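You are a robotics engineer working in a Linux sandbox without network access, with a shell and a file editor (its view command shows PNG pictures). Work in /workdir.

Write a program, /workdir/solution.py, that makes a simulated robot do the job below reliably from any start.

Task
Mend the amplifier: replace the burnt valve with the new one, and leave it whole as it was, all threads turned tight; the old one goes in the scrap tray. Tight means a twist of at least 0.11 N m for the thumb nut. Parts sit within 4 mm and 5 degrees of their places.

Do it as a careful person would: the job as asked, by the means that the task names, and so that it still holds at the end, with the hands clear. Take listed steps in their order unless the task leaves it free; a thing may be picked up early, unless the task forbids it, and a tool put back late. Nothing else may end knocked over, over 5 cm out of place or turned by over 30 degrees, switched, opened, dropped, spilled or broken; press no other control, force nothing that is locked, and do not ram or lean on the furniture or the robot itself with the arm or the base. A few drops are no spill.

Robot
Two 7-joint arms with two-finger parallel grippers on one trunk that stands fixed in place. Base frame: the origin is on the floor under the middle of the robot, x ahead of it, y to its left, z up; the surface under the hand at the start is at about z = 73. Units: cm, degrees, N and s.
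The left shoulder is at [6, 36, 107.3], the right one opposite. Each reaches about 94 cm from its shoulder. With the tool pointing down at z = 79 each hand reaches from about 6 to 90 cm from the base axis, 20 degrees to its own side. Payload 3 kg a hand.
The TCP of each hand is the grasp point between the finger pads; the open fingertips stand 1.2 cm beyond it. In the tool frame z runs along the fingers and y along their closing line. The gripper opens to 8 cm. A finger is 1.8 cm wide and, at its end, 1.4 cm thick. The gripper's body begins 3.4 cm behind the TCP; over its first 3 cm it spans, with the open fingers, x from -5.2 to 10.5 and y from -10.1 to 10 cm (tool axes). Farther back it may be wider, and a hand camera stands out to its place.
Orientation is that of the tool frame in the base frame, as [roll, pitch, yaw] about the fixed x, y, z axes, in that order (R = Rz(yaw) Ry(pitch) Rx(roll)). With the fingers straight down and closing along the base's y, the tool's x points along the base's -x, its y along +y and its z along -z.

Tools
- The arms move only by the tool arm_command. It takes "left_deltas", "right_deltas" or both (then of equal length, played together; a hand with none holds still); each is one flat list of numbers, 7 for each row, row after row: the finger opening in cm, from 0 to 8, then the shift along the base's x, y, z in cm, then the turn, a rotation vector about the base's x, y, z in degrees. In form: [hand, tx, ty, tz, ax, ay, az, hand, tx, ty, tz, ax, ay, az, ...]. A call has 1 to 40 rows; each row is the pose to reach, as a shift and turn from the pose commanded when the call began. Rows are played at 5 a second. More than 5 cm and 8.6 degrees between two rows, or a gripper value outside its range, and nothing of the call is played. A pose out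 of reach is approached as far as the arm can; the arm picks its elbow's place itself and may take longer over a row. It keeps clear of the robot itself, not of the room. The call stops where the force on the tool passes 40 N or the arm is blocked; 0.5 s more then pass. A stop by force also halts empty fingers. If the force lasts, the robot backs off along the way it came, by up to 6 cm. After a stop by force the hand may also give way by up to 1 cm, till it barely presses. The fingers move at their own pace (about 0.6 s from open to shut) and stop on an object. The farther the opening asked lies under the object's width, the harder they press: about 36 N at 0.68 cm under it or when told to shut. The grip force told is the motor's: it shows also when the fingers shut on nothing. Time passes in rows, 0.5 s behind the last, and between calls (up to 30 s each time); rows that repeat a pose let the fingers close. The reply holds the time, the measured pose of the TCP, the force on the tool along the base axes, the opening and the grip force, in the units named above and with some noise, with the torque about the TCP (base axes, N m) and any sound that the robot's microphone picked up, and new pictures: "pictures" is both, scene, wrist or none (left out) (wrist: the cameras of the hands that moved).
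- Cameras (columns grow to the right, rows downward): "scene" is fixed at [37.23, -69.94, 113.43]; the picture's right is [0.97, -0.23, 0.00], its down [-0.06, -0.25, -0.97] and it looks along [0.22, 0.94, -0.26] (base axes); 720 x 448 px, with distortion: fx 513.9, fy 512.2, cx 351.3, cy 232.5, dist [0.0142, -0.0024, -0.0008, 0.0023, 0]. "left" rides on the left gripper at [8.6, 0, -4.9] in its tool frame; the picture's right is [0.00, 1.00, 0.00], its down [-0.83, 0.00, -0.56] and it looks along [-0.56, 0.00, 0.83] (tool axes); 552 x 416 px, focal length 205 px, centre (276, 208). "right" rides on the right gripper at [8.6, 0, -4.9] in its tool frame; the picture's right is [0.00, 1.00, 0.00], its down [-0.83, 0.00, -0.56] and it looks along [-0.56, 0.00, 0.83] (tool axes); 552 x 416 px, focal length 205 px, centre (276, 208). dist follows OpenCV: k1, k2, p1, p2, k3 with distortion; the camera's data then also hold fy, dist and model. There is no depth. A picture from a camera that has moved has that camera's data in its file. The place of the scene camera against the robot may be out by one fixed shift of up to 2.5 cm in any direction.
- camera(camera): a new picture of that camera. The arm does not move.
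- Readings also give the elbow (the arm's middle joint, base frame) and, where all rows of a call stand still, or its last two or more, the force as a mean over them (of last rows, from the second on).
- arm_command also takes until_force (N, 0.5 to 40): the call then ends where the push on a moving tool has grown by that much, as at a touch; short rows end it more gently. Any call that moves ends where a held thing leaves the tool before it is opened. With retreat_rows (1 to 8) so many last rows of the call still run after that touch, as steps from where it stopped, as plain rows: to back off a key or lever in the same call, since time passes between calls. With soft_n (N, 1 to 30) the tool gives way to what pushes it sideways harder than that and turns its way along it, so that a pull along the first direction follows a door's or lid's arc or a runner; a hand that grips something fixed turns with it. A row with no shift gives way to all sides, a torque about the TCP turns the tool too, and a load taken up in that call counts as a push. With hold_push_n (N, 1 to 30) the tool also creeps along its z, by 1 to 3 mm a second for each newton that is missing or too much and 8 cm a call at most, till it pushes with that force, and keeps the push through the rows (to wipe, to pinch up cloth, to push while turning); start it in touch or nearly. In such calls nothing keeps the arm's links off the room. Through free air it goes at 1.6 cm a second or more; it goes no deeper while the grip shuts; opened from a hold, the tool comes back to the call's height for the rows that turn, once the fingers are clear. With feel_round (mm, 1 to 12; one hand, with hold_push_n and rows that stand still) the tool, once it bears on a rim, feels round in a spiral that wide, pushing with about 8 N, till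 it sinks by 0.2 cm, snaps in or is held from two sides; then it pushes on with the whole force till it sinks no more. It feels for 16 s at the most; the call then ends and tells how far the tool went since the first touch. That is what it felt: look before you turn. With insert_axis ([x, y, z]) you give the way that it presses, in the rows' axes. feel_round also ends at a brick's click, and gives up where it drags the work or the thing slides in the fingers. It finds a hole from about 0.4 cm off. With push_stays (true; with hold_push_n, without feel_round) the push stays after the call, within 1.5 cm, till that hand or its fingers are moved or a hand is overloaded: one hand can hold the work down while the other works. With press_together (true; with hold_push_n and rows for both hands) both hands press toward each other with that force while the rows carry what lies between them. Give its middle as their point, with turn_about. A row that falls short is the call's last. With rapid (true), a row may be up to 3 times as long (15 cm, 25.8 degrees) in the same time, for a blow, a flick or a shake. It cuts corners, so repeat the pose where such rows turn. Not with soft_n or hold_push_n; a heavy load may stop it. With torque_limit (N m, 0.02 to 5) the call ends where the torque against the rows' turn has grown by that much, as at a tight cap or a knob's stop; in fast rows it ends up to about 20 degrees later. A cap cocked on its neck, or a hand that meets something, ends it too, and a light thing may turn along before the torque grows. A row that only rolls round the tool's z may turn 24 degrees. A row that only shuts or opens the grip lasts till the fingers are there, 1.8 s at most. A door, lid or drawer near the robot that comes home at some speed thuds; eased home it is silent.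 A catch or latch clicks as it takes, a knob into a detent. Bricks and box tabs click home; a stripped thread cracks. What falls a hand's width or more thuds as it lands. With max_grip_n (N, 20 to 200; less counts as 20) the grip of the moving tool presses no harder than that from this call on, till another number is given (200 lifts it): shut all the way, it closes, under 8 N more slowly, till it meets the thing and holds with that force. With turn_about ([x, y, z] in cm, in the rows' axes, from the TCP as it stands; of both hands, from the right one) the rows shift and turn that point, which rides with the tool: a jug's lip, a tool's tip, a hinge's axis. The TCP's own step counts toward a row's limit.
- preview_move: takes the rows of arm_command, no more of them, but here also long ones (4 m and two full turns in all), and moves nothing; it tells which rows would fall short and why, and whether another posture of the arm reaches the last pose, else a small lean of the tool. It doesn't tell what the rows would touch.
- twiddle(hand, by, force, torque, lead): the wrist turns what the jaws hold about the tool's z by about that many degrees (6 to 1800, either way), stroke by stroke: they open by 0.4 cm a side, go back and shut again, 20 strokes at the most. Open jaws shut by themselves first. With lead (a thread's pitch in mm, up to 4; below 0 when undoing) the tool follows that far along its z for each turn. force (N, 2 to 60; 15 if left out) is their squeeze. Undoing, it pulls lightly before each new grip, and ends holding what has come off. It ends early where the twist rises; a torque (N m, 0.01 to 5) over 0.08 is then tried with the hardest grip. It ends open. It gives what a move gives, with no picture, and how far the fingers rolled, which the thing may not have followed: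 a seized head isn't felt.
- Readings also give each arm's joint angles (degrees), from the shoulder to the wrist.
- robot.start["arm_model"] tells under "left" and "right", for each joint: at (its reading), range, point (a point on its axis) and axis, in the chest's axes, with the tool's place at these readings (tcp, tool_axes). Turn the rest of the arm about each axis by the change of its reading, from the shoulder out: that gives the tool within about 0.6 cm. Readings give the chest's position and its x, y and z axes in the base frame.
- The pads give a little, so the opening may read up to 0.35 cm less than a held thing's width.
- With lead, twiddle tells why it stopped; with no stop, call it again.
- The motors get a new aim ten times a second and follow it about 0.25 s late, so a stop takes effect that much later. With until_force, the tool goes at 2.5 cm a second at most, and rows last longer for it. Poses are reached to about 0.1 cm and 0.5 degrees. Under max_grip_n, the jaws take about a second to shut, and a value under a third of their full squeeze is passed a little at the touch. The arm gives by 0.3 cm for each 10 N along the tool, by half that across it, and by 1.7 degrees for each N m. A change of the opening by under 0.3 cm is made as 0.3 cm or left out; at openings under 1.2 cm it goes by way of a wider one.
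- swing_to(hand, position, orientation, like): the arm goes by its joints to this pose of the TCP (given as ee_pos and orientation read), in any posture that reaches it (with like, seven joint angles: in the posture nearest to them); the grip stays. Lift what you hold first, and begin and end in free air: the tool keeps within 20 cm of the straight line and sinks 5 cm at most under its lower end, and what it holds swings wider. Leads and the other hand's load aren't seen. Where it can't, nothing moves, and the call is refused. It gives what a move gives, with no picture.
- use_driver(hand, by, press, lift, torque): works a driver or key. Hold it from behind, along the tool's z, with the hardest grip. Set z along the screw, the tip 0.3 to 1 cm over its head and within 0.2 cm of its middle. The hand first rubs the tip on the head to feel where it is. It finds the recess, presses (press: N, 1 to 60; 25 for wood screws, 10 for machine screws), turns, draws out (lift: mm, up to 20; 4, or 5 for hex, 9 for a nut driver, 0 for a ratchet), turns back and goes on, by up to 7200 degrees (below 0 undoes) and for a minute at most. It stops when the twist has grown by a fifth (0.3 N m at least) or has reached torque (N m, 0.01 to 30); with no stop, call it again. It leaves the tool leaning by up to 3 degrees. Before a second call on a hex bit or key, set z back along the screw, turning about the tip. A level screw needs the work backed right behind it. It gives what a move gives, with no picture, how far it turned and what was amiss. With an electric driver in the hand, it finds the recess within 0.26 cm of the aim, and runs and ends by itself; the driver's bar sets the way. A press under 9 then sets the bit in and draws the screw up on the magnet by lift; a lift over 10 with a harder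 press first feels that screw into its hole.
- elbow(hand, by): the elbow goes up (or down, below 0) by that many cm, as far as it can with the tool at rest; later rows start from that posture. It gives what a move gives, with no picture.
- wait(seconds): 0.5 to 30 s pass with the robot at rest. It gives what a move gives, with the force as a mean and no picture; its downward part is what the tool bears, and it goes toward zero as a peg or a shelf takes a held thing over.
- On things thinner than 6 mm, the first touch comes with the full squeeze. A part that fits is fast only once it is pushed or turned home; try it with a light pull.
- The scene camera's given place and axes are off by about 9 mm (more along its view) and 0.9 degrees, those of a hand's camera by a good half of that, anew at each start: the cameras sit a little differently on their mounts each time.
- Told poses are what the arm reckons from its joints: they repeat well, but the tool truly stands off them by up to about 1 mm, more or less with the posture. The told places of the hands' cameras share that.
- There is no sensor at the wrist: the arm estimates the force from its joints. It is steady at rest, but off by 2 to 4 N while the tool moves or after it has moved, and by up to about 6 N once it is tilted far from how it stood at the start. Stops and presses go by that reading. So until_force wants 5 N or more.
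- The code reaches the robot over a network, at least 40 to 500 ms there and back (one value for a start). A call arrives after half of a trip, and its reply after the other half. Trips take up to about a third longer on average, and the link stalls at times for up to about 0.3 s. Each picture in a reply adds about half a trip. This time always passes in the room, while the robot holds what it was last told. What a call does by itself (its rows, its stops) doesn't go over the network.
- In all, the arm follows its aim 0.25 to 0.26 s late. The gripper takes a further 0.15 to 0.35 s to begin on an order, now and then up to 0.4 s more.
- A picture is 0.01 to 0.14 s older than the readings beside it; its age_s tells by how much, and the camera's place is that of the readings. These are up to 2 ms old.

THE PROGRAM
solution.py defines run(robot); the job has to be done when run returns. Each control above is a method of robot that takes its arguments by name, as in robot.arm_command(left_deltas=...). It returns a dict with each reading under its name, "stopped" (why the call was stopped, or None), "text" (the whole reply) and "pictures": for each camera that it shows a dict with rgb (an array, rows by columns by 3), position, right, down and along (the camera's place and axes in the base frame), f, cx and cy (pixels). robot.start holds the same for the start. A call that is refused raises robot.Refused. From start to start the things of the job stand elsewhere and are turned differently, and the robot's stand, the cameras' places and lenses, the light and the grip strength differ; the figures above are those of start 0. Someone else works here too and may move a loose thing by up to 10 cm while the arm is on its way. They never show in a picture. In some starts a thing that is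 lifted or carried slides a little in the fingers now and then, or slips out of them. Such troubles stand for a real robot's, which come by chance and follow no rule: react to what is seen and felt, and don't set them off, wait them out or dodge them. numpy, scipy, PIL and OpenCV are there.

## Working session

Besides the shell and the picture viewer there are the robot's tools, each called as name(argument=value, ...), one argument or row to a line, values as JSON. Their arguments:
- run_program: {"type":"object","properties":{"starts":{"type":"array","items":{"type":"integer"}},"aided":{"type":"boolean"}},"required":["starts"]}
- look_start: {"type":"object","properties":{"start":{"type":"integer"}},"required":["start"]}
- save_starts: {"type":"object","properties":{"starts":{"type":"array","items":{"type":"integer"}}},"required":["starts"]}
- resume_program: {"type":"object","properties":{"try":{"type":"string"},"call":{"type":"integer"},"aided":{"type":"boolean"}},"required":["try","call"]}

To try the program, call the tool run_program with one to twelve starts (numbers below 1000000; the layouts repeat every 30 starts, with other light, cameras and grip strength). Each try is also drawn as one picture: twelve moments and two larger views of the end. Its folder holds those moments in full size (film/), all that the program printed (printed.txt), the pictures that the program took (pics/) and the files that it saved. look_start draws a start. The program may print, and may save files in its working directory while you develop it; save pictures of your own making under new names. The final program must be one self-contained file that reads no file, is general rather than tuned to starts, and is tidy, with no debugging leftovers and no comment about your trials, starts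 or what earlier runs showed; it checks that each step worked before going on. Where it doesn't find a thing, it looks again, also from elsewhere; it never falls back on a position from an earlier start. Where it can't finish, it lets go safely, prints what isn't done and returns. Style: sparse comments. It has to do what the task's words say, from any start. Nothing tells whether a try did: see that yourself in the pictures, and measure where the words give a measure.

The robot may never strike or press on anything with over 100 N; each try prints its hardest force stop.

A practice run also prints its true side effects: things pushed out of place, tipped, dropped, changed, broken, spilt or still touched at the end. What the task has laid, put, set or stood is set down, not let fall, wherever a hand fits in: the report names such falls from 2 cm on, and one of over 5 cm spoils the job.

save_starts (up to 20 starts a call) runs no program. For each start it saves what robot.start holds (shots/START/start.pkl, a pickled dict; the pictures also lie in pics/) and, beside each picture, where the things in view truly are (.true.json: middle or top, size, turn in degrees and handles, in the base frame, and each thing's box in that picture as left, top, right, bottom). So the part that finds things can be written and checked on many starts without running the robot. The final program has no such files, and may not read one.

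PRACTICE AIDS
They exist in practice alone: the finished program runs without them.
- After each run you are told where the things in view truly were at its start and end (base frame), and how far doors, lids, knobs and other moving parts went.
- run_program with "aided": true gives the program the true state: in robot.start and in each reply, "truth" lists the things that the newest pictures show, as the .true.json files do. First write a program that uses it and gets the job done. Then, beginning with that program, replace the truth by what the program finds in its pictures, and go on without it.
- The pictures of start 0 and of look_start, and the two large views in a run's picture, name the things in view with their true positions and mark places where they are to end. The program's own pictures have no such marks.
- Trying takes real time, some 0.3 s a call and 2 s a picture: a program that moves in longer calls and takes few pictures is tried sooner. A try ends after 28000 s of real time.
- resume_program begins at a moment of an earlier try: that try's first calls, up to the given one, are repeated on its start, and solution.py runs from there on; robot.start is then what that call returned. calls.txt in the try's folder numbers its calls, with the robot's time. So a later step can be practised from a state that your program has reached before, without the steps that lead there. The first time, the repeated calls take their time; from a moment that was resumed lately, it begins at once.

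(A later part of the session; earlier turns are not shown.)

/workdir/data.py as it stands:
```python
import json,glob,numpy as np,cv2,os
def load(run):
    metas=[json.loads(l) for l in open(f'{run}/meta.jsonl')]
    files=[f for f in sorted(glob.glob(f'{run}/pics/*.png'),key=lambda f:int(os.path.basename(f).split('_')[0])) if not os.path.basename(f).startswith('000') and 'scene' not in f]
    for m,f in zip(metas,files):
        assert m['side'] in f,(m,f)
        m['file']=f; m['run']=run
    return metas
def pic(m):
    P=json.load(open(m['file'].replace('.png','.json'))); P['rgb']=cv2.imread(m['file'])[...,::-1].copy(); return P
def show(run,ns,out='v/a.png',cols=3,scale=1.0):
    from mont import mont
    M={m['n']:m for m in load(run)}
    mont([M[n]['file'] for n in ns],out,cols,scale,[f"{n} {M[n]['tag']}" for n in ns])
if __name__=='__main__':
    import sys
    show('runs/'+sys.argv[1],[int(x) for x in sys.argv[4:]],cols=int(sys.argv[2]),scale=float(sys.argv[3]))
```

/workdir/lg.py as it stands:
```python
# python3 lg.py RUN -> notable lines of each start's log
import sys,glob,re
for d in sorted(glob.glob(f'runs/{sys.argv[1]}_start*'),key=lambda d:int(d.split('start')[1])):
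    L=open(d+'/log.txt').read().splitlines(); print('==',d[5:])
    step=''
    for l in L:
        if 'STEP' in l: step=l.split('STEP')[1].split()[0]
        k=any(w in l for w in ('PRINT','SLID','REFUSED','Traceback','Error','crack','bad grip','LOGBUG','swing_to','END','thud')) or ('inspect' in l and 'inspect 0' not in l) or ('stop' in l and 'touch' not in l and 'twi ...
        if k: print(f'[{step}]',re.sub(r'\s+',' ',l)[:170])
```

run_program(
  starts=[2,4,5,6,7,8,9,11,12,13],
  aided=true,
)

```text
start 2: the program ran to its end; ended at 1392 s after 586 calls; force stops 0; side effects: none; picture: runs/028_start2/film.png
truly, at the start (base frame, cm): valve cage middle [58.6, 9.0, 85.5], turned -90.0 degrees; valve middle [58.6, 10.2, 83.3], turned -90.0 degrees; valve middle [44.1, -7.9, 74.5], turned 129.0 degrees; thumb nut middle [55.8, 17.8, 89.5], turned -90.0 degrees; thumb nut middle [61.4, 17.8, 89.5], turned -90.0 degrees; thumb nut middle [55.8, 0.2, 89.5], turned -90.0 degrees; thumb nut middle [61.4, 0.2, 89.5], turned -90.0 degrees; burnt valve middle [58.6, 4.4, 83.3], turned -90.0 degrees; scrap top [68.3, -14.0, 73.4], turned -90.0 degrees; valve amp middle [61.2, 9.0, 81.4], turned -90.0 degrees; covered pickup middle [56.8, -27.3, 74.2], turned -94.0 degrees
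truly, at the end (base frame, cm): valve cage middle [58.6, 8.9, 85.5], turned -90.0 degrees; valve middle [58.5, 10.2, 83.3], turned -90.0 degrees; valve middle [58.6, 4.4, 83.3], turned -171.0 degrees; thumb nut middle [55.7, 17.8, 89.5], turned -108.0 degrees; thumb nut middle [61.3, 17.8, 89.5], turned -124.0 degrees; thumb nut middle [61.4, 0.2, 89.5], turned -156.0 degrees; burnt valve middle [67.9, -14.0, 74.9], turned 0.0 degrees; scrap top [68.2, -14.0, 73.4], turned -90.0 degrees; saddle box middle [52.1, 55.0, 73.8], turned -94.0 degrees; open-coil pickup middle [56.8, -34.5, 74.2], turned -87.0 degrees; covered pickup middle [56.8, -27.3, 74.2], turned -94.0 degrees; guitar body middle [65.7, -63.0, 77.0], turned -90.0 degrees; guitar bridge middle [70.8, -34.5, 73.6], turned -86.0 degrees; brown parts box right side middle [44.9, 73.9, 73.1], turned to 0.0 degrees (shut 90.0, open 0.0)
truly, parts that move: brown parts box right side turns from 90 (shut) to 0 (open) degrees: 0 at the start, 0 to 0 on the way, 0 at the end
598 Setback: the new valve slipped out of the fingers
1104 Setback: the thumb nut is no longer where it was seen
1392 The amplifier is mended.

start 4: the program ran to its end; ended at 870 s after 398 calls; force stops 0; side effects: none; picture: runs/028_start4/film.png
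truly, at the start (base frame, cm): valve cage middle [58.6, 9.0, 85.5], turned -90.0 degrees; valve middle [58.6, 10.2, 83.3], turned -90.0 degrees; valve middle [38.7, -13.5, 74.6], turned -3.0 degrees; thumb nut middle [55.8, 17.8, 89.5], turned -90.0 degrees; thumb nut middle [61.4, 17.8, 89.5], turned -90.0 degrees; thumb nut middle [55.8, 0.2, 89.5], turned -90.0 degrees; thumb nut middle [61.4, 0.2, 89.5], turned -90.0 degrees; burnt valve middle [58.6, 4.4, 83.3], turned -90.0 degrees; scrap top [68.3, -14.0, 73.4], turned -90.0 degrees; valve holder middle [55.3, -12.5, 73.9], turned -90.0 degrees; covered pickup middle [56.8, -27.3, 74.2], turned -94.0 degrees; scrap tray middle [68.3, -14.0, 74.6], turned -90.0 degrees; tailpiece middle [71.3, -28.0, 73.7], turned -93.0 degrees; open-coil pickup middle [56.8, -34.5, 74.2], turned -87.0 degrees; guitar bridge middle [70.8, -34.5, 73.6], turned -86.0 degrees
truly, at the end (base frame, cm): valve damper middle [58.6, 7.3, 87.3], turned -90.0 degrees; valve cage middle [70.2, 38.3, 77.0], turned -84.0 degrees; valve middle [58.6, 10.2, 83.3], turned -90.0 degrees; valve middle [58.6, 4.4, 83.3], turned 180.0 degrees; thumb nut middle [42.6, 28.4, 73.6], turned 169.0 degrees; thumb nut middle [42.6, 1.6, 73.6], turned 109.0 degrees; thumb nut middle [42.6, 7.2, 73.6], turned 106.0 degrees; burnt valve middle [68.1, -13.9, 74.9], turned 0.0 degrees; scrap top [68.3, -14.0, 73.4], turned -90.0 degrees; saddle box middle [52.1, 55.0, 73.8], turned -94.0 degrees; open-coil pickup middle [56.8, -34.5, 74.2], turned -87.0 degrees; jack box middle [59.7, 54.8, 73.9], turned -87.0 degrees; covered pickup middle [56.8, -27.3, 74.2], turned -94.0 degrees; guitar body middle [65.7, -63.0, 77.0], turned -90.0 degrees; pin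 box middle [59.9, 64.2, 73.8], turned -96.0 degrees; brown parts box right side middle [44.9, 73.9, 73.1], turned to 0.0 degrees (shut 90.0, open 0.0)
truly, parts that move: brown parts box right side turns from 90 (shut) to 0 (open) degrees: 0 at the start, 0 to 0 on the way, 0 at the end; brown parts box right lid wing turns from 90 (shut) to 0 (open) degrees: 0 at the start, 0 to 0 on the way, 0 at the end
743 Setback: the valve cage slipped out of the fingers
763 Setback: the valve cage is no longer where it was seen
782 Setback: the valve cage is no longer where it was seen
800 Setback: the valve cage is no longer where it was seen
819 Setback: the valve cage is no longer where it was seen
838 Setback: the valve cage is no longer where it was seen
858 Setback: the valve cage is no longer where it was seen
870 Not done: put the cage back; turn a thumb nut tight; turn a thumb nut tight; turn a thumb nut tight; turn a thumb nut tight

start 5: the program ran to its end; ended at 961 s after 474 calls; force stops 0; side effects: none; picture: runs/028_start5/film.png
truly, at the start (base frame, cm): valve cage middle [58.6, 9.0, 85.5], turned -90.0 degrees; valve middle [58.6, 10.2, 83.3], turned -90.0 degrees; valve middle [47.3, -0.7, 74.5], turned 107.0 degrees; thumb nut middle [55.8, 17.8, 89.5], turned -90.0 degrees; thumb nut middle [61.4, 17.8, 89.5], turned -90.0 degrees; thumb nut middle [55.8, 0.2, 89.5], turned -90.0 degrees; thumb nut middle [61.4, 0.2, 89.5], turned -90.0 degrees; burnt valve middle [58.6, 4.4, 83.3], turned -90.0 degrees; scrap top [68.3, -14.0, 73.4], turned -90.0 degrees; covered pickup middle [56.8, -27.3, 74.2], turned -94.0 degrees; valve holder middle [55.3, -12.5, 73.9], turned -90.0 degrees; open-coil pickup middle [56.8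, -34.5, 74.2], turned -87.0 degrees; scrap tray middle [68.3, -14.0, 74.6], turned -90.0 degrees; tailpiece middle [71.3, -28.0, 73.7], turned -93.0 degrees; guitar bridge middle [70.8, -34.5, 73.6], turned -86.0 degrees; valve amp middle [61.1, 9.0, 81.4], turned -90.0 degrees
truly, at the end (base frame, cm): valve damper middle [58.7, 7.4, 87.3], turned -90.0 degrees; valve cage middle [42.8, 37.4, 77.0], turned -69.0 degrees; valve middle [58.6, 10.2, 83.3], turned -90.0 degrees; valve middle [58.6, 4.4, 83.3], turned 171.0 degrees; thumb nut middle [45.3, 20.8, 74.0], turned 119.0 degrees; thumb nut middle [40.7, 28.3, 73.6], turned 163.0 degrees; thumb nut middle [41.1, 1.6, 73.6], turned 150.0 degrees; thumb nut middle [42.6, 7.3, 73.6], turned 109.0 degrees; burnt valve middle [68.9, -13.9, 74.9], turned -2.0 degrees; scrap top [68.4, -14.0, 73.4], turned -90.0 degrees; saddle box middle [52.1, 55.0, 73.8], turned -94.0 degrees; open-coil pickup middle [56.8, -34.5, 74.2], turned -87.0 degrees; jack box middle [59.7, 54.8, 73.9], turned -87.0 degrees; pick tin middle [52.3, 64.5, 73.8], turned -85.0 degrees; covered pickup middle [56.8, -27.3, 74.2], turned -94.0 degrees; guitar body middle [65.7, -63.0, 77.0], turned -90.0 degrees
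truly, parts that move: brown parts box right side turns from 90 (shut) to 0 (open) degrees: 0 at the start, 0 to 0 on the way, 0 at the end; brown parts box right back ear turns from 90 (shut) to 0 (open) degrees: 0 at the start, 0 to 0 on the way, 0 at the end; brown parts box right front ear turns from 90 (shut) to 0 (open) degrees: -0 at the start, -0 to -0 on the way, -0 at the end; brown parts box right lid wing turns from 90 (shut) to 0 (open) degrees: 0 at the start, 0 to 0 on the way, 0 at the end
432 Setback: the thumb nut slipped out of the fingers
468 Setback: the thumb nut slipped out of the fingers
820 Setback: the valve cage slipped out of the fingers
851 Setback: the fingers did not get hold of the valve cage
870 Setback: the valve cage is no longer where it was seen
888 Setback: the valve cage is no longer where it was seen
914 Setback: the fingers did not get hold of the valve cage
933 Setback: the valve cage is no longer where it was seen
951 Setback: the valve cage is no longer where it was seen
961 Not done: put the cage back; turn a thumb nut tight; turn a thumb nut tight; turn a thumb nut tight; turn a thumb nut tight

start 6: the program ran to its end; ended at 1312 s after 569 calls; force stops 0; side effects: none; picture: runs/028_start6/film.png
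truly, at the start (base frame, cm): valve cage middle [58.6, 19.0, 85.5], turned -90.0 degrees; valve middle [58.6, 20.2, 83.3], turned -90.0 degrees; valve middle [42.1, 7.0, 74.5], turned 56.0 degrees; thumb nut middle [55.8, 27.8, 89.5], turned -90.0 degrees; thumb nut middle [61.4, 27.8, 89.5], turned -90.0 degrees; thumb nut middle [55.8, 10.2, 89.5], turned -90.0 degrees; thumb nut middle [61.4, 10.2, 89.5], turned -90.0 degrees; burnt valve middle [58.6, 14.4, 83.3], turned -90.0 degrees; scrap top [68.3, -4.0, 73.4], turned -90.0 degrees; covered pickup middle [56.8, -17.3, 74.2], turned -94.0 degrees; scrap tray middle [68.3, -4.0, 74.6], turned -90.0 degrees; valve holder middle [55.3, -2.5, 73.9], turned -90.0 degrees; open-coil pickup middle [56.8, -24.5, 74.2], turned -87.0 degrees; tailpiece middle [71.3, -18.0, 73.7], turned -93.0 degrees; guitar bridge middle [70.8, -24.5, 73.6], turned -86.0 degrees; valve amp middle [61.1, 19.0, 81.4], turned -90.0 degrees
truly, at the end (base frame, cm): valve cage middle [58.6, 19.0, 85.5], turned -90.0 degrees; valve middle [58.5, 20.2, 83.3], turned -90.0 degrees; valve middle [58.5, 14.4, 83.3], turned -169.0 degrees; thumb nut middle [55.7, 27.8, 89.5], turned -111.0 degrees; thumb nut middle [61.3, 27.8, 89.5], turned -77.0 degrees; thumb nut middle [55.7, 10.2, 89.5], turned -102.0 degrees; thumb nut middle [61.3, 10.2, 89.5], turned -124.0 degrees; burnt valve middle [68.6, -3.7, 74.9], turned 0.0 degrees; scrap top [68.3, -4.0, 73.4], turned -90.0 degrees; guitar body middle [65.7, -53.0, 77.0], turned -90.0 degrees; saddle box middle [52.1, 65.0, 73.8], turned -94.0 degrees; jack box middle [59.7, 64.8, 73.9], turned -87.0 degrees; open-coil pickup middle [56.8, -24.5, 74.2], turned -87.0 degrees; valve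 amp middle [61.1, 19.0, 81.4], turned -90.0 degrees
truly, parts that move: brown parts box right back ear turns from 90 (shut) to 0 (open) degrees: 0 at the start, 0 to 0 on the way, 0 at the end; brown parts box right side turns from 90 (shut) to 0 (open) degrees: 0 at the start, 0 to 0 on the way, 0 at the end; brown parts box right front ear turns from 90 (shut) to 0 (open) degrees: -0 at the start, -0 to -0 on the way, -0 at the end; brown parts box right lid wing turns from 90 (shut) to 0 (open) degrees: 0 at the start, 0 to 0 on the way, 0 at the end
689 Setback: the valve damper is no longer where it was seen
1312 The amplifier is mended.

start 7: the program ran to its end; ended at 1452 s after 565 calls; force stops 0; side effects: none; picture: runs/028_start7/film.png
truly, at the start (base frame, cm): valve cage middle [58.6, 9.0, 85.5], turned -90.0 degrees; valve middle [43.3, -17.5, 74.6], turned -167.0 degrees; thumb nut middle [55.8, 17.8, 89.5], turned -90.0 degrees; thumb nut middle [61.4, 17.8, 89.5], turned -90.0 degrees; thumb nut middle [55.8, 0.2, 89.5], turned -90.0 degrees; thumb nut middle [61.4, 0.2, 89.5], turned -90.0 degrees; burnt valve middle [58.6, 4.4, 83.3], turned -90.0 degrees; scrap top [68.3, -14.0, 73.4], turned -90.0 degrees; valve amp middle [61.1, 9.0, 81.4], turned -90.0 degrees; scrap tray middle [68.3, -14.0, 74.6], turned -90.0 degrees; valve holder middle [55.3, -12.5, 73.9], turned -90.0 degrees; covered pickup middle [56.8, -27.3, 74.2], turned -94.0 degrees; saddle box middle [52.1, 55.0, 73.8], turned -94.0 degrees; jack box middle [59.7, 54.8, 73.9], turned -87.0 degrees; tailpiece middle [71.3, -28.0, 73.7], turned -93.0 degrees
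truly, at the end (base frame, cm): valve cage middle [58.6, 9.0, 85.5], turned -90.0 degrees; valve middle [58.6, 4.4, 83.3], turned 153.0 degrees; thumb nut middle [55.8, 17.8, 89.5], turned -108.0 degrees; thumb nut middle [61.4, 17.8, 89.5], turned -108.0 degrees; thumb nut middle [55.8, 0.2, 89.5], turned -131.0 degrees; thumb nut middle [61.4, 0.2, 89.5], turned -135.0 degrees; burnt valve middle [68.8, -13.8, 74.9], turned -1.0 degrees; scrap top [68.4, -14.0, 73.4], turned -90.0 degrees; saddle box middle [52.1, 55.0, 73.8], turned -94.0 degrees; open-coil pickup middle [56.8, -34.5, 74.2], turned -87.0 degrees; jack box middle [59.7, 54.8, 73.9], turned -87.0 degrees; pick tin middle [52.3, 64.5, 73.8], turned -85.0 degrees; covered pickup middle [56.8, -27.3, 74.2], turned -94.0 degrees; guitar body middle [65.7, -63.0, 77.0], turned -90.0 degrees; pin box middle [59.9, 64.2, 73.8], turned -96.0 degrees; brown parts box right side middle [44.9, 73.9, 73.1], turned to 0.0 degrees (shut 90.0, open 0.0)
truly, parts that move: brown parts box right side turns from 90 (shut) to 0 (open) degrees: 0 at the start, 0 to 0 on the way, 0 at the end
1452 The amplifier is mended.

start 8: the program ran to its end; ended at 1134 s after 516 calls; force stops 0; side effects: none; picture: runs/028_start8/film.png
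truly, at the start (base frame, cm): valve cage middle [58.6, 4.0, 85.5], turned -90.0 degrees; valve middle [58.6, 5.2, 83.3], turned -90.0 degrees; valve middle [45.0, -7.4, 74.5], turned 120.0 degrees; thumb nut middle [55.8, 12.8, 89.5], turned -90.0 degrees; thumb nut middle [61.4, 12.8, 89.5], turned -90.0 degrees; thumb nut middle [55.8, -4.8, 89.5], turned -90.0 degrees; thumb nut middle [61.4, -4.8, 89.5], turned -90.0 degrees; burnt valve middle [58.6, -0.6, 83.3], turned -90.0 degrees; scrap top [68.3, -19.0, 73.4], turned -90.0 degrees; valve holder middle [55.3, -17.5, 73.9], turned -90.0 degrees; covered pickup middle [56.8, -32.3, 74.2], turned -94.0 degrees; open-coil pickup middle [56.8, -39.5, 74.2], turned -87.0 degrees; scrap tray middle [68.3, -19.0, 74.6], turned -90.0 degrees; valve amp middle [61.2, 4.0, 81.4], turned -90.0 degrees; tailpiece middle [71.3, -33.0, 73.7], turned -93.0 degrees; guitar bridge middle [70.8, -39.5, 73.6], turned -86.0 degrees
truly, at the end (base frame, cm): valve damper middle [46.2, 2.1, 73.7], turned -97.0 degrees; valve cage middle [42.7, 41.7, 79.3], turned -90.0 degrees; valve middle [58.6, 5.2, 83.3], turned -90.0 degrees; valve middle [58.6, -0.6, 83.3], turned 171.0 degrees; thumb nut middle [42.6, 17.8, 73.6], turned 152.0 degrees; thumb nut middle [42.7, 23.4, 73.6], turned 152.0 degrees; thumb nut middle [41.1, -3.3, 73.6], turned 153.0 degrees; thumb nut middle [39.5, 2.3, 73.6], turned -144.0 degrees; burnt valve middle [68.0, -18.8, 74.9], turned 0.0 degrees; scrap top [68.3, -19.0, 73.4], turned -90.0 degrees; saddle box middle [52.2, 50.0, 73.8], turned -95.0 degrees; open-coil pickup middle [56.8, -39.5, 74.2], turned -87.0 degrees; jack box middle [59.7, 49.8, 73.9], turned -87.0 degrees; pick tin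 middle [52.3, 59.5, 73.8], turned -85.0 degrees; covered pickup middle [56.8, -32.3, 74.2], turned -94.0 degrees; pin box middle [59.9, 59.2, 73.8], turned -96.0 degrees
truly, parts that move: brown parts box right back ear turns from 90 (shut) to 0 (open) degrees: 0 at the start, 0 to 0 on the way, 0 at the end; brown parts box right front ear turns from 90 (shut) to 0 (open) degrees: -0 at the start, -0 to -0 on the way, -0 at the end; brown parts box right lid wing turns from 90 (shut) to 0 (open) degrees: 0 at the start, 0 to 0 on the way, 0 at the end; brown parts box right side turns from 90 (shut) to 0 (open) degrees: 0 at the start, 0 to 0 on the way, 0 at the end; brown parts box lid turns from 90 (shut) to 0 (open) degrees: -0 at the start, -0 to -0 on the way, -0 at the end
777 Setback: the valve cage is no longer where it was seen
880 Setback: the valve cage did not find its seat
902 Setback: the valve cage met something on its way down
918 Setback: the valve cage met something on its way down
955 Setback: the fingers met something on their way down
1088 Setback: the valve cage did not find its seat
1111 Setback: the valve cage met something on its way down
1134 Not done: put the cage back; turn a thumb nut tight; turn a thumb nut tight; turn a thumb nut tight; turn a thumb nut tight

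start 9: the program ran to its end; ended at 1486 s after 612 calls; force stops 0; side effects: none; picture: runs/028_start9/film.png
truly, at the start (base frame, cm): valve cage middle [58.6, 4.0, 85.5], turned -90.0 degrees; valve middle [58.6, 5.2, 83.3], turned -90.0 degrees; valve middle [43.1, -15.4, 74.6], turned 127.0 degrees; thumb nut middle [55.8, 12.8, 89.5], turned -90.0 degrees; thumb nut middle [61.4, 12.8, 89.5], turned -90.0 degrees; thumb nut middle [55.8, -4.8, 89.5], turned -90.0 degrees; thumb nut middle [61.4, -4.8, 89.5], turned -90.0 degrees; burnt valve middle [58.6, -0.6, 83.3], turned -90.0 degrees; scrap top [68.3, -19.0, 73.4], turned -90.0 degrees; valve holder middle [55.3, -17.5, 73.9], turned -90.0 degrees; covered pickup middle [56.8, -32.3, 74.2], turned -94.0 degrees; valve amp middle [61.1, 4.0, 81.4], turned -90.0 degrees; scrap tray middle [68.3, -19.0, 74.6], turned -90.0 degrees
truly, at the end (base frame, cm): valve cage middle [58.5, 3.9, 85.5], turned -90.0 degrees; valve middle [58.5, 5.2, 83.3], turned -90.0 degrees; valve middle [58.5, -0.6, 83.3], turned -180.0 degrees; thumb nut middle [55.8, 12.8, 89.5], turned -40.0 degrees; thumb nut middle [61.4, 12.8, 89.5], turned -106.0 degrees; thumb nut middle [55.7, -4.8, 89.5], turned -147.0 degrees; thumb nut middle [61.3, -4.8, 89.5], turned -137.0 degrees; burnt valve middle [68.6, -18.9, 74.9], turned 0.0 degrees; scrap top [68.3, -19.0, 73.4], turned -90.0 degrees; saddle box middle [52.1, 50.0, 73.8], turned -94.0 degrees; open-coil pickup middle [56.8, -39.5, 74.2], turned -87.0 degrees; jack box middle [59.7, 49.8, 73.9], turned -87.0 degrees; pick tin middle [52.3, 59.5, 73.8], turned -85.0 degrees; covered pickup middle [56.8, -32.3, 74.2], turned -94.0 degrees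; pin box middle [59.9, 59.2, 73.8], turned -96.0 degrees; brown parts box right side middle [44.9, 68.9, 73.1], turned to 0.0 degrees (shut 90.0, open 0.0)
truly, parts that move: brown parts box right side turns from 90 (shut) to 0 (open) degrees: 0 at the start, 0 to 0 on the way, 0 at the end; brown parts box right back ear turns from 90 (shut) to 0 (open) degrees: 0 at the start, 0 to 0 on the way, 0 at the end; brown parts box right front ear turns from 90 (shut) to 0 (open) degrees: -0 at the start, -0 to -0 on the way, -0 at the end
444 Setback: the thumb nut slipped out of the fingers
803 Setback: the valve cage slipped out of the fingers
903 Setback: the thumb nut slipped out of the fingers
1486 The amplifier is mended.

start 11: the program ran to its end; ended at 1390 s after 575 calls; force stops 0; side effects: none; picture: runs/028_start11/film.png
truly, at the start (base frame, cm): valve cage middle [58.6, 9.0, 85.5], turned -90.0 degrees; valve middle [58.6, 10.2, 83.3], turned -90.0 degrees; valve middle [45.5, -11.3, 74.5], turned -154.0 degrees; thumb nut middle [55.8, 17.8, 89.5], turned -90.0 degrees; thumb nut middle [61.4, 17.8, 89.5], turned -90.0 degrees; thumb nut middle [55.8, 0.2, 89.5], turned -90.0 degrees; thumb nut middle [61.4, 0.2, 89.5], turned -90.0 degrees; burnt valve middle [58.6, 4.4, 83.3], turned -90.0 degrees; scrap top [68.3, -14.0, 73.4], turned -90.0 degrees; covered pickup middle [56.8, -27.3, 74.2], turned -94.0 degrees; valve holder middle [55.3, -12.5, 73.9], turned -90.0 degrees; open-coil pickup middle [56.8, -34.5, 74.2], turned -87.0 degrees; scrap tray middle [68.3, -14.0, 74.6], turned -90.0 degrees; valve amp middle [61.1, 9.0, 81.4], turned -90.0 degrees; tailpiece middle [71.3, -28.0, 73.7], turned -93.0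 degrees; guitar bridge middle [70.8, -34.5, 73.6], turned -86.0 degrees
truly, at the end (base frame, cm): valve cage middle [58.4, 8.8, 85.5], turned -90.0 degrees; valve middle [58.4, 10.1, 83.3], turned -90.0 degrees; valve middle [58.4, 4.3, 83.3], turned -172.0 degrees; thumb nut middle [55.6, 17.8, 89.5], turned -113.0 degrees; thumb nut middle [61.2, 17.7, 89.5], turned -117.0 degrees; thumb nut middle [55.6, 0.2, 89.5], turned -152.0 degrees; thumb nut middle [61.2, 0.1, 89.5], turned -154.0 degrees; burnt valve middle [68.3, -13.8, 75.0], turned 1.0 degrees; scrap top [68.4, -14.0, 73.4], turned -90.0 degrees; saddle box middle [52.1, 55.0, 73.8], turned -94.0 degrees; open-coil pickup middle [56.8, -34.5, 74.2], turned -87.0 degrees; jack box middle [59.7, 54.8, 73.9], turned -87.0 degrees; pick tin middle [52.3, 64.5, 73.8], turned -85.0 degrees; covered pickup middle [56.8, -27.3, 74.2], turned -94.0 degrees; guitar body middle [65.7, -63.0, 77.0], turned -90.0 degrees; pin box middle [59.9, 64.2, 73.8], turned -96.0 degrees
truly, parts that move: brown parts box right side turns from 90 (shut) to 0 (open) degrees: 0 at the start, 0 to 0 on the way, 0 at the end; brown parts box right front ear turns from 90 (shut) to 0 (open) degrees: -0 at the start, -0 to -0 on the way, -0 at the end
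1390 The amplifier is mended.

start 12: the program ran to its end; ended at 1373 s after 577 calls; force stops 0; side effects: none; picture: runs/028_start12/film.png
truly, at the start (base frame, cm): valve cage middle [58.6, 9.0, 85.5], turned -90.0 degrees; valve middle [58.6, 10.2, 83.3], turned -90.0 degrees; valve middle [42.4, 9.7, 74.5], turned -147.0 degrees; thumb nut middle [55.8, 17.8, 89.5], turned -90.0 degrees; thumb nut middle [61.4, 17.8, 89.5], turned -90.0 degrees; thumb nut middle [55.8, 0.2, 89.5], turned -90.0 degrees; thumb nut middle [61.4, 0.2, 89.5], turned -90.0 degrees; burnt valve middle [58.6, 4.4, 83.3], turned -90.0 degrees; scrap top [68.3, -14.0, 73.4], turned -90.0 degrees; valve holder middle [55.3, -12.5, 73.9], turned -90.0 degrees; scrap tray middle [68.3, -14.0, 74.6], turned -90.0 degrees; jack box middle [59.7, 54.8, 73.9], turned -87.0 degrees; covered pickup middle [56.8, -27.3, 74.2], turned -94.0 degrees; valve amp middle [61.1, 9.0, 81.4], turned -90.0 degrees; saddle box middle [52.1, 55.0, 73.8], turned -94.0 degrees
truly, at the end (base frame, cm): valve cage middle [58.6, 9.1, 85.5], turned -90.0 degrees; valve middle [58.6, 10.2, 83.3], turned -90.0 degrees; valve middle [58.6, 4.4, 83.3], turned -171.0 degrees; thumb nut middle [55.7, 17.8, 89.5], turned -108.0 degrees; thumb nut middle [61.3, 17.8, 89.5], turned -94.0 degrees; thumb nut middle [55.8, 0.2, 89.5], turned -65.0 degrees; thumb nut middle [61.4, 0.2, 89.5], turned -89.0 degrees; burnt valve middle [68.5, -13.9, 74.9], turned 0.0 degrees; scrap top [68.3, -14.0, 73.4], turned -90.0 degrees; saddle box middle [52.1, 55.0, 73.8], turned -94.0 degrees; open-coil pickup middle [56.8, -34.5, 74.2], turned -87.0 degrees; covered pickup middle [56.8, -27.3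, 74.2], turned -94.0 degrees; guitar body middle [65.7, -63.0, 77.0], turned -90.0 degrees; guitar bridge middle [70.8, -34.5, 73.6], turned -86.0 degrees; brown parts box right side middle [44.9, 73.9, 73.1], turned to 0.0 degrees (shut 90.0, open 0.0)
truly, parts that move: brown parts box right side turns from 90 (shut) to 0 (open) degrees: 0 at the start, 0 to 0 on the way, 0 at the end
1373 The amplifier is mended.

start 13: the program ran to its end; ended at 241 s after 125 calls; force stops 2, the hardest at 40 N; side effects: none; picture: runs/028_start13/film.png
truly, at the start (base frame, cm): valve cage middle [58.6, 9.0, 85.5], turned -90.0 degrees; valve middle [58.6, 10.2, 83.3], turned -90.0 degrees; valve middle [44.3, 12.5, 74.5], turned -150.0 degrees; thumb nut middle [55.8, 17.8, 89.5], turned -90.0 degrees; thumb nut middle [61.4, 17.8, 89.5], turned -90.0 degrees; thumb nut middle [55.8, 0.2, 89.5], turned -90.0 degrees; thumb nut middle [61.4, 0.2, 89.5], turned -90.0 degrees; burnt valve middle [58.6, 4.4, 83.3], turned -90.0 degrees; scrap top [68.3, -14.0, 73.4], turned -90.0 degrees; valve holder middle [55.3, -12.5, 73.9], turned -90.0 degrees; covered pickup middle [56.8, -27.3, 74.2], turned -94.0 degrees; scrap tray middle [68.3, -14.0, 74.6], turned -90.0 degrees; open-coil pickup middle [56.8, -34.5, 74.2], turned -87.0 degrees; valve amp middle [61.1, 9.0, 81.4], turned -90.0 degrees; saddle box middle [52.1, 55.0, 73.8], turned -94.0 degrees; tailpiece middle [71.3, -28.0, 73.7], turned -93.0 degrees
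truly, at the end (base frame, cm): valve cage middle [58.6, 9.0, 85.5], turned -90.0 degrees; valve middle [58.6, 10.2, 83.3], turned -90.0 degrees; valve middle [44.3, 12.5, 74.5], turned -150.0 degrees; thumb nut middle [55.8, 17.8, 89.5], turned -90.0 degrees; thumb nut middle [61.4, 17.8, 89.5], turned -90.0 degrees; thumb nut middle [55.8, 0.2, 89.5], turned -90.0 degrees; thumb nut middle [87.6, -14.7, 73.6], turned 139.0 degrees; burnt valve middle [58.6, 4.4, 83.3], turned -90.0 degrees; scrap top [68.3, -14.0, 73.4], turned -90.0 degrees; saddle box middle [52.1, 55.0, 73.8], turned -94.0 degrees; open-coil pickup middle [56.8, -34.5, 74.2], turned -87.0 degrees; jack box middle [59.7, 54.8, 73.9], turned -87.0 degrees; covered pickup middle [56.8, -27.3, 74.2], turned -94.0 degrees; guitar body middle [65.7, -63.0, 77.0], turned -90.0 degrees; pin box middle [59.9, 64.2, 73.8], turned -96.0 degrees; guitar bridge middle [70.8, -34.5, 73.6], turned -86.0 degrees
119 Setback: the thumb nut slipped out of the fingers
136 Setback: the right hand did not get where it was sent
151 Setback: the right hand did not get where it was sent
170 Setback: what looked like a thumb nut is not one, or has moved
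189 Setback: what looked like a thumb nut is not one, or has moved
211 Setback: what looked like a thumb nut is not one, or has moved
230 Setback: what looked like a thumb nut is not one, or has moved
241 Not done: take a thumb nut off; take a thumb nut off; take a thumb nut off; take a thumb nut off; take the cage off; take the damper off; put the burnt valve in the scrap tray; plug the new valve in; put the damper back; put the cage back; turn a thumb nut tight; turn a thumb nut tight; turn a thumb nut tight; turn a thumb nut tight
```

```bash
cd /workdir && python3 lg.py 028
```

```text
== 028_start2
[2]  126 c54 preview every row is in reach ['every row is in reach', 'pictures', 'stopped', 'text', 'truth']
[9]  598 c248 PRINT Setback: the new valve slipped out of the fingers
[10]  755 c334 #63 hold SLID pose [0.44, -0.0, -0.08] 0.1 now ([0.44, -0.0, -0.08], 0.1) | true [0.5, -0.04, 0.62] tilt 0
[14]  1104 c480 PRINT Setback: the thumb nut is no longer where it was seen
[16]  1392 c586 PRINT The amplifier is mended.
[16]  1392 c586 END cpu 16
== 028_start4
[2]  132 c55 preview every row is in reach ['every row is in reach', 'pictures', 'stopped', 'text', 'truth']
[6]  470 c173 #36 hold SLID pose [-0.24, -0.0, 2.6] -0.4 now ([-0.24, -0.0, 2.6], -0.4) | true [-0.01, -0.12, 5.91] tilt 0
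[11]  743 c320 ['heard: thud']
[11]  743 c320 PRINT Setback: the valve cage slipped out of the fingers
[11]  763 c333 PRINT Setback: the valve cage is no longer where it was seen
[11]  782 c345 PRINT Setback: the valve cage is no longer where it was seen
[11]  800 c357 PRINT Setback: the valve cage is no longer where it was seen
[11]  819 c369 PRINT Setback: the valve cage is no longer where it was seen
[11]  838 c381 PRINT Setback: the valve cage is no longer where it was seen
[11]  858 c393 PRINT Setback: the valve cage is no longer where it was seen
[12]  870 c398 PRINT Not done: put the cage back; turn a thumb nut tight; turn a thumb nut tight; turn a thumb nut tight; turn a thumb nut tight
[12]  870 c398 END cpu 10
== 028_start5
[2]  129 c55 preview every row is in reach ['every row is in reach', 'pictures', 'stopped', 'text', 'truth']
[5]  432 c154 PRINT Setback: the thumb nut slipped out of the fingers
[5]  468 c178 PRINT Setback: the thumb nut slipped out of the fingers
[5]  488 c191 #38 inspect 1 ? [40.52, 21.09, 73.42] yaw 0.0 share 0.75 | err [0.02, -0.01] z 73.6 yaw 95.0 tilt 180
[10]  784 c354 #67 hold SLID pose [0.24, 0.01, -0.08] 0.1 now ([0.24, 0.01, -0.08], 0.1) | true [0.34, 0.02, 0.64] tilt 0
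[11]  820 c377 ['heard: thud']
[11]  820 c377 PRINT Setback: the valve cage slipped out of the fingers
[11]  849 c398 bad grip 0.0
[11]  851 c399 PRINT Setback: the fingers did not get hold of the valve cage
[11]  870 c413 PRINT Setback: the valve cage is no longer where it was seen
[11]  888 c425 PRINT Setback: the valve cage is no longer where it was seen
[11]  913 c442 bad grip 0.0
[11]  914 c443 PRINT Setback: the fingers did not get hold of the valve cage
[11]  933 c457 PRINT Setback: the valve cage is no longer where it was seen
[11]  951 c469 PRINT Setback: the valve cage is no longer where it was seen
[12]  961 c474 PRINT Not done: put the cage back; turn a thumb nut tight; turn a thumb nut tight; turn a thumb nut tight; turn a thumb nut tight
[12]  961 c474 END cpu 15
== 028_start6
[2]  126 c55 preview every row is in reach ['every row is in reach', 'pictures', 'stopped', 'text', 'truth']
[10]  689 c313 PRINT Setback: the valve damper is no longer where it was seen
[16]  1312 c569 PRINT The amplifier is mended.
[16]  1312 c569 END cpu 15
== 028_start7
[2]  138 c54 preview every row is in reach ['every row is in reach', 'pictures', 'stopped', 'text', 'truth']
[6]  489 c171 #36 hold SLID pose [-0.53, -0.07, 2.52] -0.4 now ([-0.53, -0.07, 2.52], -0.4) | true [-0.11, -0.02, 5.9] tilt 0
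[11]  834 c345 #66 hold SLID pose [-0.25, 0.01, 2.49] -0.2 now ([-0.25, 0.01, 2.49], -0.2) | true [-0.03, -0.08, 5.93] tilt 0
[16]  1452 c565 PRINT The amplifier is mended.
[16]  1452 c565 END cpu 15
== 028_start8
[2]  138 c54 preview every row is in reach ['every row is in reach', 'pictures', 'stopped', 'text', 'truth']
[6]  493 c173 #36 hold SLID pose [-0.33, 0.01, 2.73] 0.7 now ([-0.33, 0.01, 2.73], 0.7) | true [-0.33, 0.04, 6.03] tilt 1
[11]  777 c312 PRINT Setback: the valve cage is no longer where it was seen
[11]  821 c338 #67 hold SLID pose [3.84, 0.81, 2.09] -0.2 now ([3.84, 0.81, 2.09], -0.2) | true [-0.0, 0.01, 5.9] tilt 0
[11]  880 c378 PRINT Setback: the valve cage did not find its seat
[11]  886 c382 #68 hold SLID pose [2.65, 0.59, 1.83] -0.5 now ([2.65, 0.59, 1.83], -0.5) | true [0.09, -0.82, 5.85] tilt 14
[11]  902 c387 PRINT Setback: the valve cage met something on its way down
[11]  907 c390 #69 hold SLID pose [1.44, -0.02, 2.19] -0.6 now ([1.44, -0.02, 2.19], -0.6) | true [0.13, -1.43, 5.77] tilt 17
[11]  918 c395 PRINT Setback: the valve cage met something on its way down
[11]  923 c398 #70 hold SLID pose [0.47, -0.31, 2.39] -0.9 now ([0.47, -0.31, 2.39], -0.9) | true [0.09, -1.53, 5.72] tilt 13
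[11]  955 c416 PRINT Setback: the fingers met something on their way down
[11]  988 c435 #79 hold SLID pose [-2.19, 0.13, 1.75] -2.1 now ([-2.19, 0.13, 1.75], -2.1) | true [-2.21, 0.38, 5.11] tilt 4
[11]  1030 c456 #83 hold SLID pose [3.93, -0.8, 1.79] -0.1 now ([3.93, -0.8, 1.79], -0.1) | true [0.07, 0.01, 5.85] tilt 0
[11]  1042 c462 ['heard: thud']
[11]  1088 c496 PRINT Setback: the valve cage did not find its seat
[11]  1095 c500 #84 hold SLID pose [4.68, -0.63, 2.2] -0.9 now ([4.68, -0.63, 2.2], -0.9) | true [0.15, 0.43, 6.02] tilt 18
[11]  1111 c505 PRINT Setback: the valve cage met something on its way down
[12]  1116 c508 #85 hold SLID pose [0.98, -0.22, 2.41] -0.9 now ([0.98, -0.22, 2.41], -0.9) | true [0.13, 0.49, 5.98] tilt 19
[12]  1134 c516 PRINT Not done: put the cage back; turn a thumb nut tight; turn a thumb nut tight; turn a thumb nut tight; turn a thumb nut tight
[12]  1134 c516 END cpu 21
== 028_start9
[2]  135 c55 preview every row is in reach ['every row is in reach', 'pictures', 'stopped', 'text', 'truth']
[5]  444 c151 ['heard: thud']
[5]  444 c151 PRINT Setback: the thumb nut slipped out of the fingers
[6]  521 c202 #43 hold SLID pose [-0.26, 0.01, 2.55] -0.2 now ([-0.26, 0.01, 2.55], -0.2) | true [-0.04, -0.01, 5.92] tilt 0
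[11]  803 c346 PRINT Setback: the valve cage slipped out of the fingers
[11]  838 c367 #72 hold SLID pose [-0.31, 0.01, 2.54] -0.3 now ([-0.31, 0.01, 2.54], -0.3) | true [-0.08, -0.01, 5.89] tilt 0
[12]  903 c408 PRINT Setback: the thumb nut slipped out of the fingers
[16]  1486 c612 PRINT The amplifier is mended.
[16]  1486 c612 END cpu 18
== 028_start11
[2]  128 c54 preview every row is in reach ['every row is in reach', 'pictures', 'stopped', 'text', 'truth']
[16]  1390 c575 PRINT The amplifier is mended.
[16]  1390 c575 END cpu 15
== 028_start12
[2]  127 c54 preview every row is in reach ['every row is in reach', 'pictures', 'stopped', 'text', 'truth']
[16]  1373 c577 PRINT The amplifier is mended.
[16]  1373 c577 END cpu 16
== 028_start13
[2]  119 c51 ['heard: thud']
[2]  119 c51 PRINT Setback: the thumb nut slipped out of the fingers
[2]  136 c58 stop right [64.04, 0.43, 90.12] the force on the tool passed its limit at 40 N (the readings are from 
[2]  136 c58 PRINT Setback: the right hand did not get where it was sent
[2]  151 c66 stop right [62.31, 0.2, 90.11] the force on the tool passed its limit at 40 N (the readings are from 
[2]  151 c66 PRINT Setback: the right hand did not get where it was sent
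[2]  170 c81 PRINT Setback: what looked like a thumb nut is not one, or has moved
[2]  189 c94 PRINT Setback: what looked like a thumb nut is not one, or has moved
[2]  211 c107 PRINT Setback: what looked like a thumb nut is not one, or has moved
[2]  230 c120 PRINT Setback: what looked like a thumb nut is not one, or has moved
[3]  241 c125 PRINT Not done: take a thumb nut off; take a thumb nut off; take a thumb nut off; take a thumb nut off; take the cage off; take the damper off; put the burnt va
[3]  241 c125 END cpu 7
```

```bash
cd /workdir
sed -i "s/ or ('inspect' in l/ and 'preview' not in l or ('inspect' in l/" lg.py
for d in runs/02[238]_*; do grep -B6 -A7 "slipped out" $d/log.txt | grep "grip \|left the\|slipped\|find \|inspect" | cut -c1-170 | sed "s/^/${d:5} /; s/the held thing left the tool.*//; s/PRINT Setback: //; s/  */ /g"; done | awk '!s[$0]++' | head -90
```

```text
023_start1 676 c311 #59 find left CAGE [62.64, 47.91, 82.7] yaw -90.1 share 0.94 | err [-0.06, 0.01] z 79.3 yaw -90.0 tilt 0
023_start1 686 c319 grip left valve cage 0.92 [62.72, 47.94, 85.15] handy
023_start1 691 c322 stop left [63.01, 39.29, 104.04] 
023_start1 691 c322 the valve cage slipped out of the fingers
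023_start1 702 c329 #63 find left CAGE [62.2, 42.96, 82.7] yaw -90.8 share 0.92 | err [-0.1, -0.04] z 79.3 yaw -91.0 tilt 0
023_start1 713 c338 grip left valve cage 0.92 [62.24, 43.0, 85.18] handy
023_start1 1028 c461 #85 inspect 0 NUT [47.42, 11.54, 73.88] yaw 0.0 share 0.76 | err [-0.08, -0.16] z 73.6 yaw 110.0 tilt 0
023_start1 1039 c470 grip right thumb nut 1.88 [47.47, 11.57, 74.41] handy
023_start1 1045 c473 stop right [53.94, 10.89, 95.99] 
023_start1 1045 c473 the thumb nut slipped out of the fingers
023_start1 1065 c485 #91 find left ANY_NUT [92.42, 9.25, 73.8] yaw 0.0 share 0.97
023_start1 1090 c496 #93 find left ANY_NUT [92.54, 9.5, 73.8] yaw 0.0 share 0.97
023_start19 115 c48 grip right thumb nut 1.92 [61.35, -9.76, 90.83] handy
023_start19 130 c58 stop right [41.09, -1.3, 76.23] 
023_start19 130 c58 the thumb nut slipped out of the fingers
023_start19 140 c64 #19 find right ANY_NUT [40.92, -1.42, 73.8] yaw 0.0 share 1.00 | err [-0.18, -0.12] z 73.6 yaw 150.0 tilt 0
023_start19 149 c71 #21 inspect 0 NUT [41.07, -1.32, 73.88] yaw 0.0 share 0.76 | err [-0.03, -0.02] z 73.6 yaw 150.0 tilt 0
023_start19 161 c81 grip right thumb nut 1.89 [41.1, -1.33, 74.39] handy
023_start19 480 c197 #40 find left CAGE [58.52, -0.94, 88.9] yaw -90.0 share 0.66 | err [-0.08, 0.06] z 85.5 yaw -90.0 tilt 0
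023_start19 490 c205 grip left valve cage 0.93 [58.72, -0.86, 91.42] handy
023_start19 492 c206 stop left [58.68, -0.81, 93.95] 
023_start19 492 c206 the valve cage slipped out of the fingers
023_start19 502 c212 #43 find left CAGE [58.59, -0.83, 88.9] yaw -90.4 share 0.61 | err [-0.11, 0.07] z 85.5 yaw -90.0 tilt 0
023_start19 512 c220 grip left valve cage 0.93 [58.75, -0.85, 91.43] handy
028_start13 116 c48 grip right thumb nut 1.88 [61.37, 0.25, 90.83] handy
028_start13 119 c51 stop right [61.35, 0.25, 96.01] 
028_start13 119 c51 the thumb nut slipped out of the fingers
028_start13 130 c56 #18 find right ANY_NUT [64.03, 0.42, 80.1] yaw 0.0 share 0.98 | err [8.23, 0.22] z 89.5 yaw -90.0 tilt 0
028_start13 148 c64 #19 find right ANY_NUT [62.27, 0.19, 80.1] yaw 0.0 share 0.99 | err [6.47, -0.01] z 89.5 yaw -90.0 tilt 0
028_start13 161 c74 #21 find right ANY_NUT [53.23, -14.69, 73.8] yaw 0.0 share 0.72 | err [-2.57, -14.89] z 89.5 yaw -90.0 tilt 0
028_start2 585 c238 #48 find right VALVE [44.03, -7.99, 74.55] yaw 207.4 share 0.71 | err [-0.07, -0.09] z 74.5 yaw 129.0 tilt 92
028_start2 596 c247 grip right new valve 3.07 [44.37, -7.95, 74.57] ([0.0, 0.0, 1.6], 0.0)
028_start2 598 c248 stop right [44.38, -7.94, 77.04] 
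028_start2 598 c248 the new valve slipped out of the fingers
028_start2 618 c258 #52 find right VALVE [44.88, -7.64, 74.55] yaw 207.8 share 0.68 | err [-0.02, -0.04] z 74.5 yaw 129.0 tilt 92
028_start2 628 c266 grip right new valve 2.77 [45.11, -7.63, 74.53] ([0.0, 0.0, 1.6], 0.0)
028_start4 727 c309 #59 find left CAGE [57.56, 38.24, 82.7] yaw -90.0 share 0.98 | err [0.06, 0.04] z 79.3 yaw -90.0 tilt 0
028_start4 740 c318 grip left valve cage 0.94 [57.58, 38.16, 85.17] handy
028_start4 743 c320 stop left [57.52, 38.2, 99.57] 
028_start4 743 c320 the valve cage slipped out of the fingers
028_start4 758 c329 #64 find left CAGE [67.86, 39.16, 82.7] yaw -83.8 share 0.50 | err [-2.34, 0.86] z 77.0 yaw -84.0 tilt 90
028_start4 777 c341 #67 find left CAGE [68.2, 36.57, 82.7] yaw -83.9 share 0.49 | err [-2.0, -1.73] z 77.0 yaw -84.0 tilt 90
028_start5 419 c144 grip left thumb nut 1.91 [55.79, 17.78, 90.8] handy
028_start5 432 c154 stop left [42.55, 22.79, 76.49] 
028_start5 432 c154 the thumb nut slipped out of the fingers
028_start5 442 c160 #31 find left ANY_NUT [42.53, 22.72, 73.8] yaw 0.0 share 1.00 | err [-0.07, 0.02] z 73.6 yaw 171.0 tilt 0
028_start5 453 c167 #33 inspect 0 NUT [42.63, 22.67, 73.88] yaw 0.0 share 0.72 | err [0.03, -0.03] z 73.6 yaw 171.0 tilt 0
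028_start5 466 c177 grip left thumb nut 1.85 [42.73, 22.65, 74.42] handy
028_start5 468 c178 stop left [42.71, 22.68, 76.85] 
028_start5 468 c178 the thumb nut slipped out of the fingers
028_start5 478 c184 #36 find left ANY_NUT [40.37, 20.89, 73.8] yaw 0.0 share 1.00 | err [-0.13, -0.21] z 73.6 yaw 95.0 tilt 180
028_start5 488 c191 #38 inspect 1 ? [40.52, 21.09, 73.42] yaw 0.0 share 0.75 | err [0.02, -0.01] z 73.6 yaw 95.0 tilt 180
028_start5 501 c200 grip left thumb nut 1.85 [40.38, 20.96, 74.65] ([-0.2, -0.1, 1.6], 73)
028_start5 804 c366 #70 find left CAGE [57.61, 38.01, 82.7] yaw -90.3 share 0.93 | err [0.01, 0.01] z 79.3 yaw -90.0 tilt 0
028_start5 815 c375 grip left valve cage 0.92 [57.62, 38.01, 85.22] handy
028_start5 820 c377 stop left [57.66, 37.99, 104.0] 
028_start5 820 c377 the valve cage slipped out of the fingers
028_start5 839 c390 #77 find left CAGE [45.07, 36.67, 82.7] yaw -69.3 share 0.45 | err [2.27, -0.73] z 77.0 yaw -69.0 tilt 90
028_start5 849 c398 bad grip 0.0
028_start9 435 c143 grip left thumb nut 1.88 [55.83, 12.83, 90.83] handy
028_start9 444 c151 stop left [45.19, 17.79, 96.48] 
028_start9 444 c151 the thumb nut slipped out of the fingers
028_start9 452 c156 #31 find left ANY_NUT [46.52, 17.79, 73.8] yaw 0.0 share 1.00 | err [-0.18, -0.11] z 73.6 yaw -135.0 tilt 0
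028_start9 462 c163 #33 inspect 0 NUT [46.72, 17.84, 73.88] yaw 0.0 share 0.80 | err [0.02, -0.06] z 73.6 yaw -135.0 tilt 0
028_start9 475 c172 grip left thumb nut 1.9 [46.67, 17.91, 74.4] handy
028_start9 789 c336 #65 find left CAGE [57.72, 33.19, 82.7] yaw -89.9 share 0.96 | err [0.02, -0.01] z 79.3 yaw -90.0 tilt 0
028_start9 802 c345 grip left valve cage 0.92 [57.72, 33.29, 85.19] handy
028_start9 803 c346 stop left [57.67, 33.27, 87.69] 
028_start9 803 c346 the valve cage slipped out of the fingers
028_start9 818 c354 #69 find left CAGE [57.66, 33.32, 82.7] yaw -90.5 share 0.96 | err [-0.04, 0.02] z 79.3 yaw -90.0 tilt 0
028_start9 831 c363 grip left valve cage 0.92 [57.67, 33.31, 85.18] handy
028_start9 877 c390 #75 find left ANY_NUT [42.45, 17.72, 73.8] yaw 0.0 share 1.00 | err [-0.15, -0.08] z 73.6 yaw -115.0 tilt 0
028_start9 887 c397 #77 inspect 0 NUT [42.7, 17.82, 73.88] yaw 0.0 share 0.76 | err [0.1, 0.02] z 73.6 yaw -115.0 tilt 0
028_start9 900 c406 grip left thumb nut 1.9 [42.69, 17.84, 74.4] handy
028_start9 903 c408 stop left [42.62, 17.86, 85.17] 
028_start9 903 c408 the thumb nut slipped out of the fingers
028_start9 916 c416 #81 find left ANY_NUT [42.22, 17.42, 73.8] yaw 0.0 share 1.00 | err [-0.18, -0.08] z 73.6 yaw -146.0 tilt 0
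028_start9 926 c423 #83 inspect 0 NUT [42.47, 17.52, 73.88] yaw 0.0 share 0.76 | err [0.07, 0.02] z 73.6 yaw -146.0 tilt 0
028_start9 938 c432 grip left thumb nut 1.9 [42.37, 17.49, 74.4] handy
```

```bash
cd /workdir && sed -n 1,40p runs/028_start13/log.txt | cut -c1-180 | tail -32; python3 data.py 028_start13 4 0.72 15 16 17 18 19 20 21 22
```

```text
     0 c0 STEP 0 left
     5 c3   #1 rough_amp [-3.39, 4.32] -0.6 alike 0.88
    18 c15   mount [-0.38, -4.37, -9.33, 0.35, -0.03, 0.37] amp [58.62, 9.01, -0.03] [58.6, 9.0, 85.5]
    18 c15 STEP 1 right
    26 c18   #8 rough_amp [-2.75, 4.0] 0.0 alike 0.89
    39 c30   mount [-0.21, -4.41, -9.43, -0.4, -0.18, -0.01] amp [58.6, 9.03, 0.06] [58.6, 9.0, 85.5]
    39 c30 STEP 2 thumb nut
    44 c32   #15 check_amp [-0.04, -0.1] -0.1 alike 0.79
   116 c48   grip right thumb nut 1.88 [61.37, 0.25, 90.83] handy
   118 c50   #17 hold  pose [0.0, 0.0, 0.54] 0.0 now ([0.14, -0.01, 0.51], 0.7) | true [0.08, -0.02, 0.82] tilt 0
   119 c51    ['heard: thud']
   119 c51    stop right [61.35, 0.25, 96.01] the held thing left the tool; the commanded pose is now the measured o
   119 c51 PRINT Setback: the thumb nut slipped out of the fingers
   130 c56   #18 find right ANY_NUT [64.03, 0.42, 80.1] yaw 0.0 share 0.98 | err [8.23, 0.22] z 89.5 yaw -90.0 tilt 0
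   136 c58    stop right [64.04, 0.43, 90.12] the force on the tool passed its limit at 40 N (the readings are from 
   136 c58 PRINT Setback: the right hand did not get where it was sent
   148 c64   #19 find right ANY_NUT [62.27, 0.19, 80.1] yaw 0.0 share 0.99 | err [6.47, -0.01] z 89.5 yaw -90.0 tilt 0
   151 c66    stop right [62.31, 0.2, 90.11] the force on the tool passed its limit at 40 N (the readings are from 
   151 c66 PRINT Setback: the right hand did not get where it was sent
   161 c74   #21 find right ANY_NUT [53.23, -14.69, 73.8] yaw 0.0 share 0.72 | err [-2.57, -14.89] z 89.5 yaw -90.0 tilt 0
   170 c81 PRINT Setback: what looked like a thumb nut is not one, or has moved
   181 c87   #24 find right ANY_NUT [54.91, -14.81, 73.8] yaw 0.0 share 0.69 | err [-0.89, -15.01] z 89.5 yaw -90.0 tilt 0
   189 c94 PRINT Setback: what looked like a thumb nut is not one, or has moved
   200 c100   #27 find right ANY_NUT [57.8, -14.68, 73.8] yaw 0.0 share 0.71 | err [2.0, -14.88] z 89.5 yaw -90.0 tilt 0
   211 c107 PRINT Setback: what looked like a thumb nut is not one, or has moved
   221 c113   #30 find right ANY_NUT [57.8, -13.05, 73.8] yaw 0.0 share 0.65 | err [2.0, -13.25] z 89.5 yaw -90.0 tilt 0
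   230 c120 PRINT Setback: what looked like a thumb nut is not one, or has moved
   230 c120 STEP 3
   241 c125 PRINT Not done: take a thumb nut off; take a thumb nut off; take a thumb nut off; take a thumb nut off; take the cage off; take the damper off; put the burnt valve in t
   241 c125 END cpu 7
```

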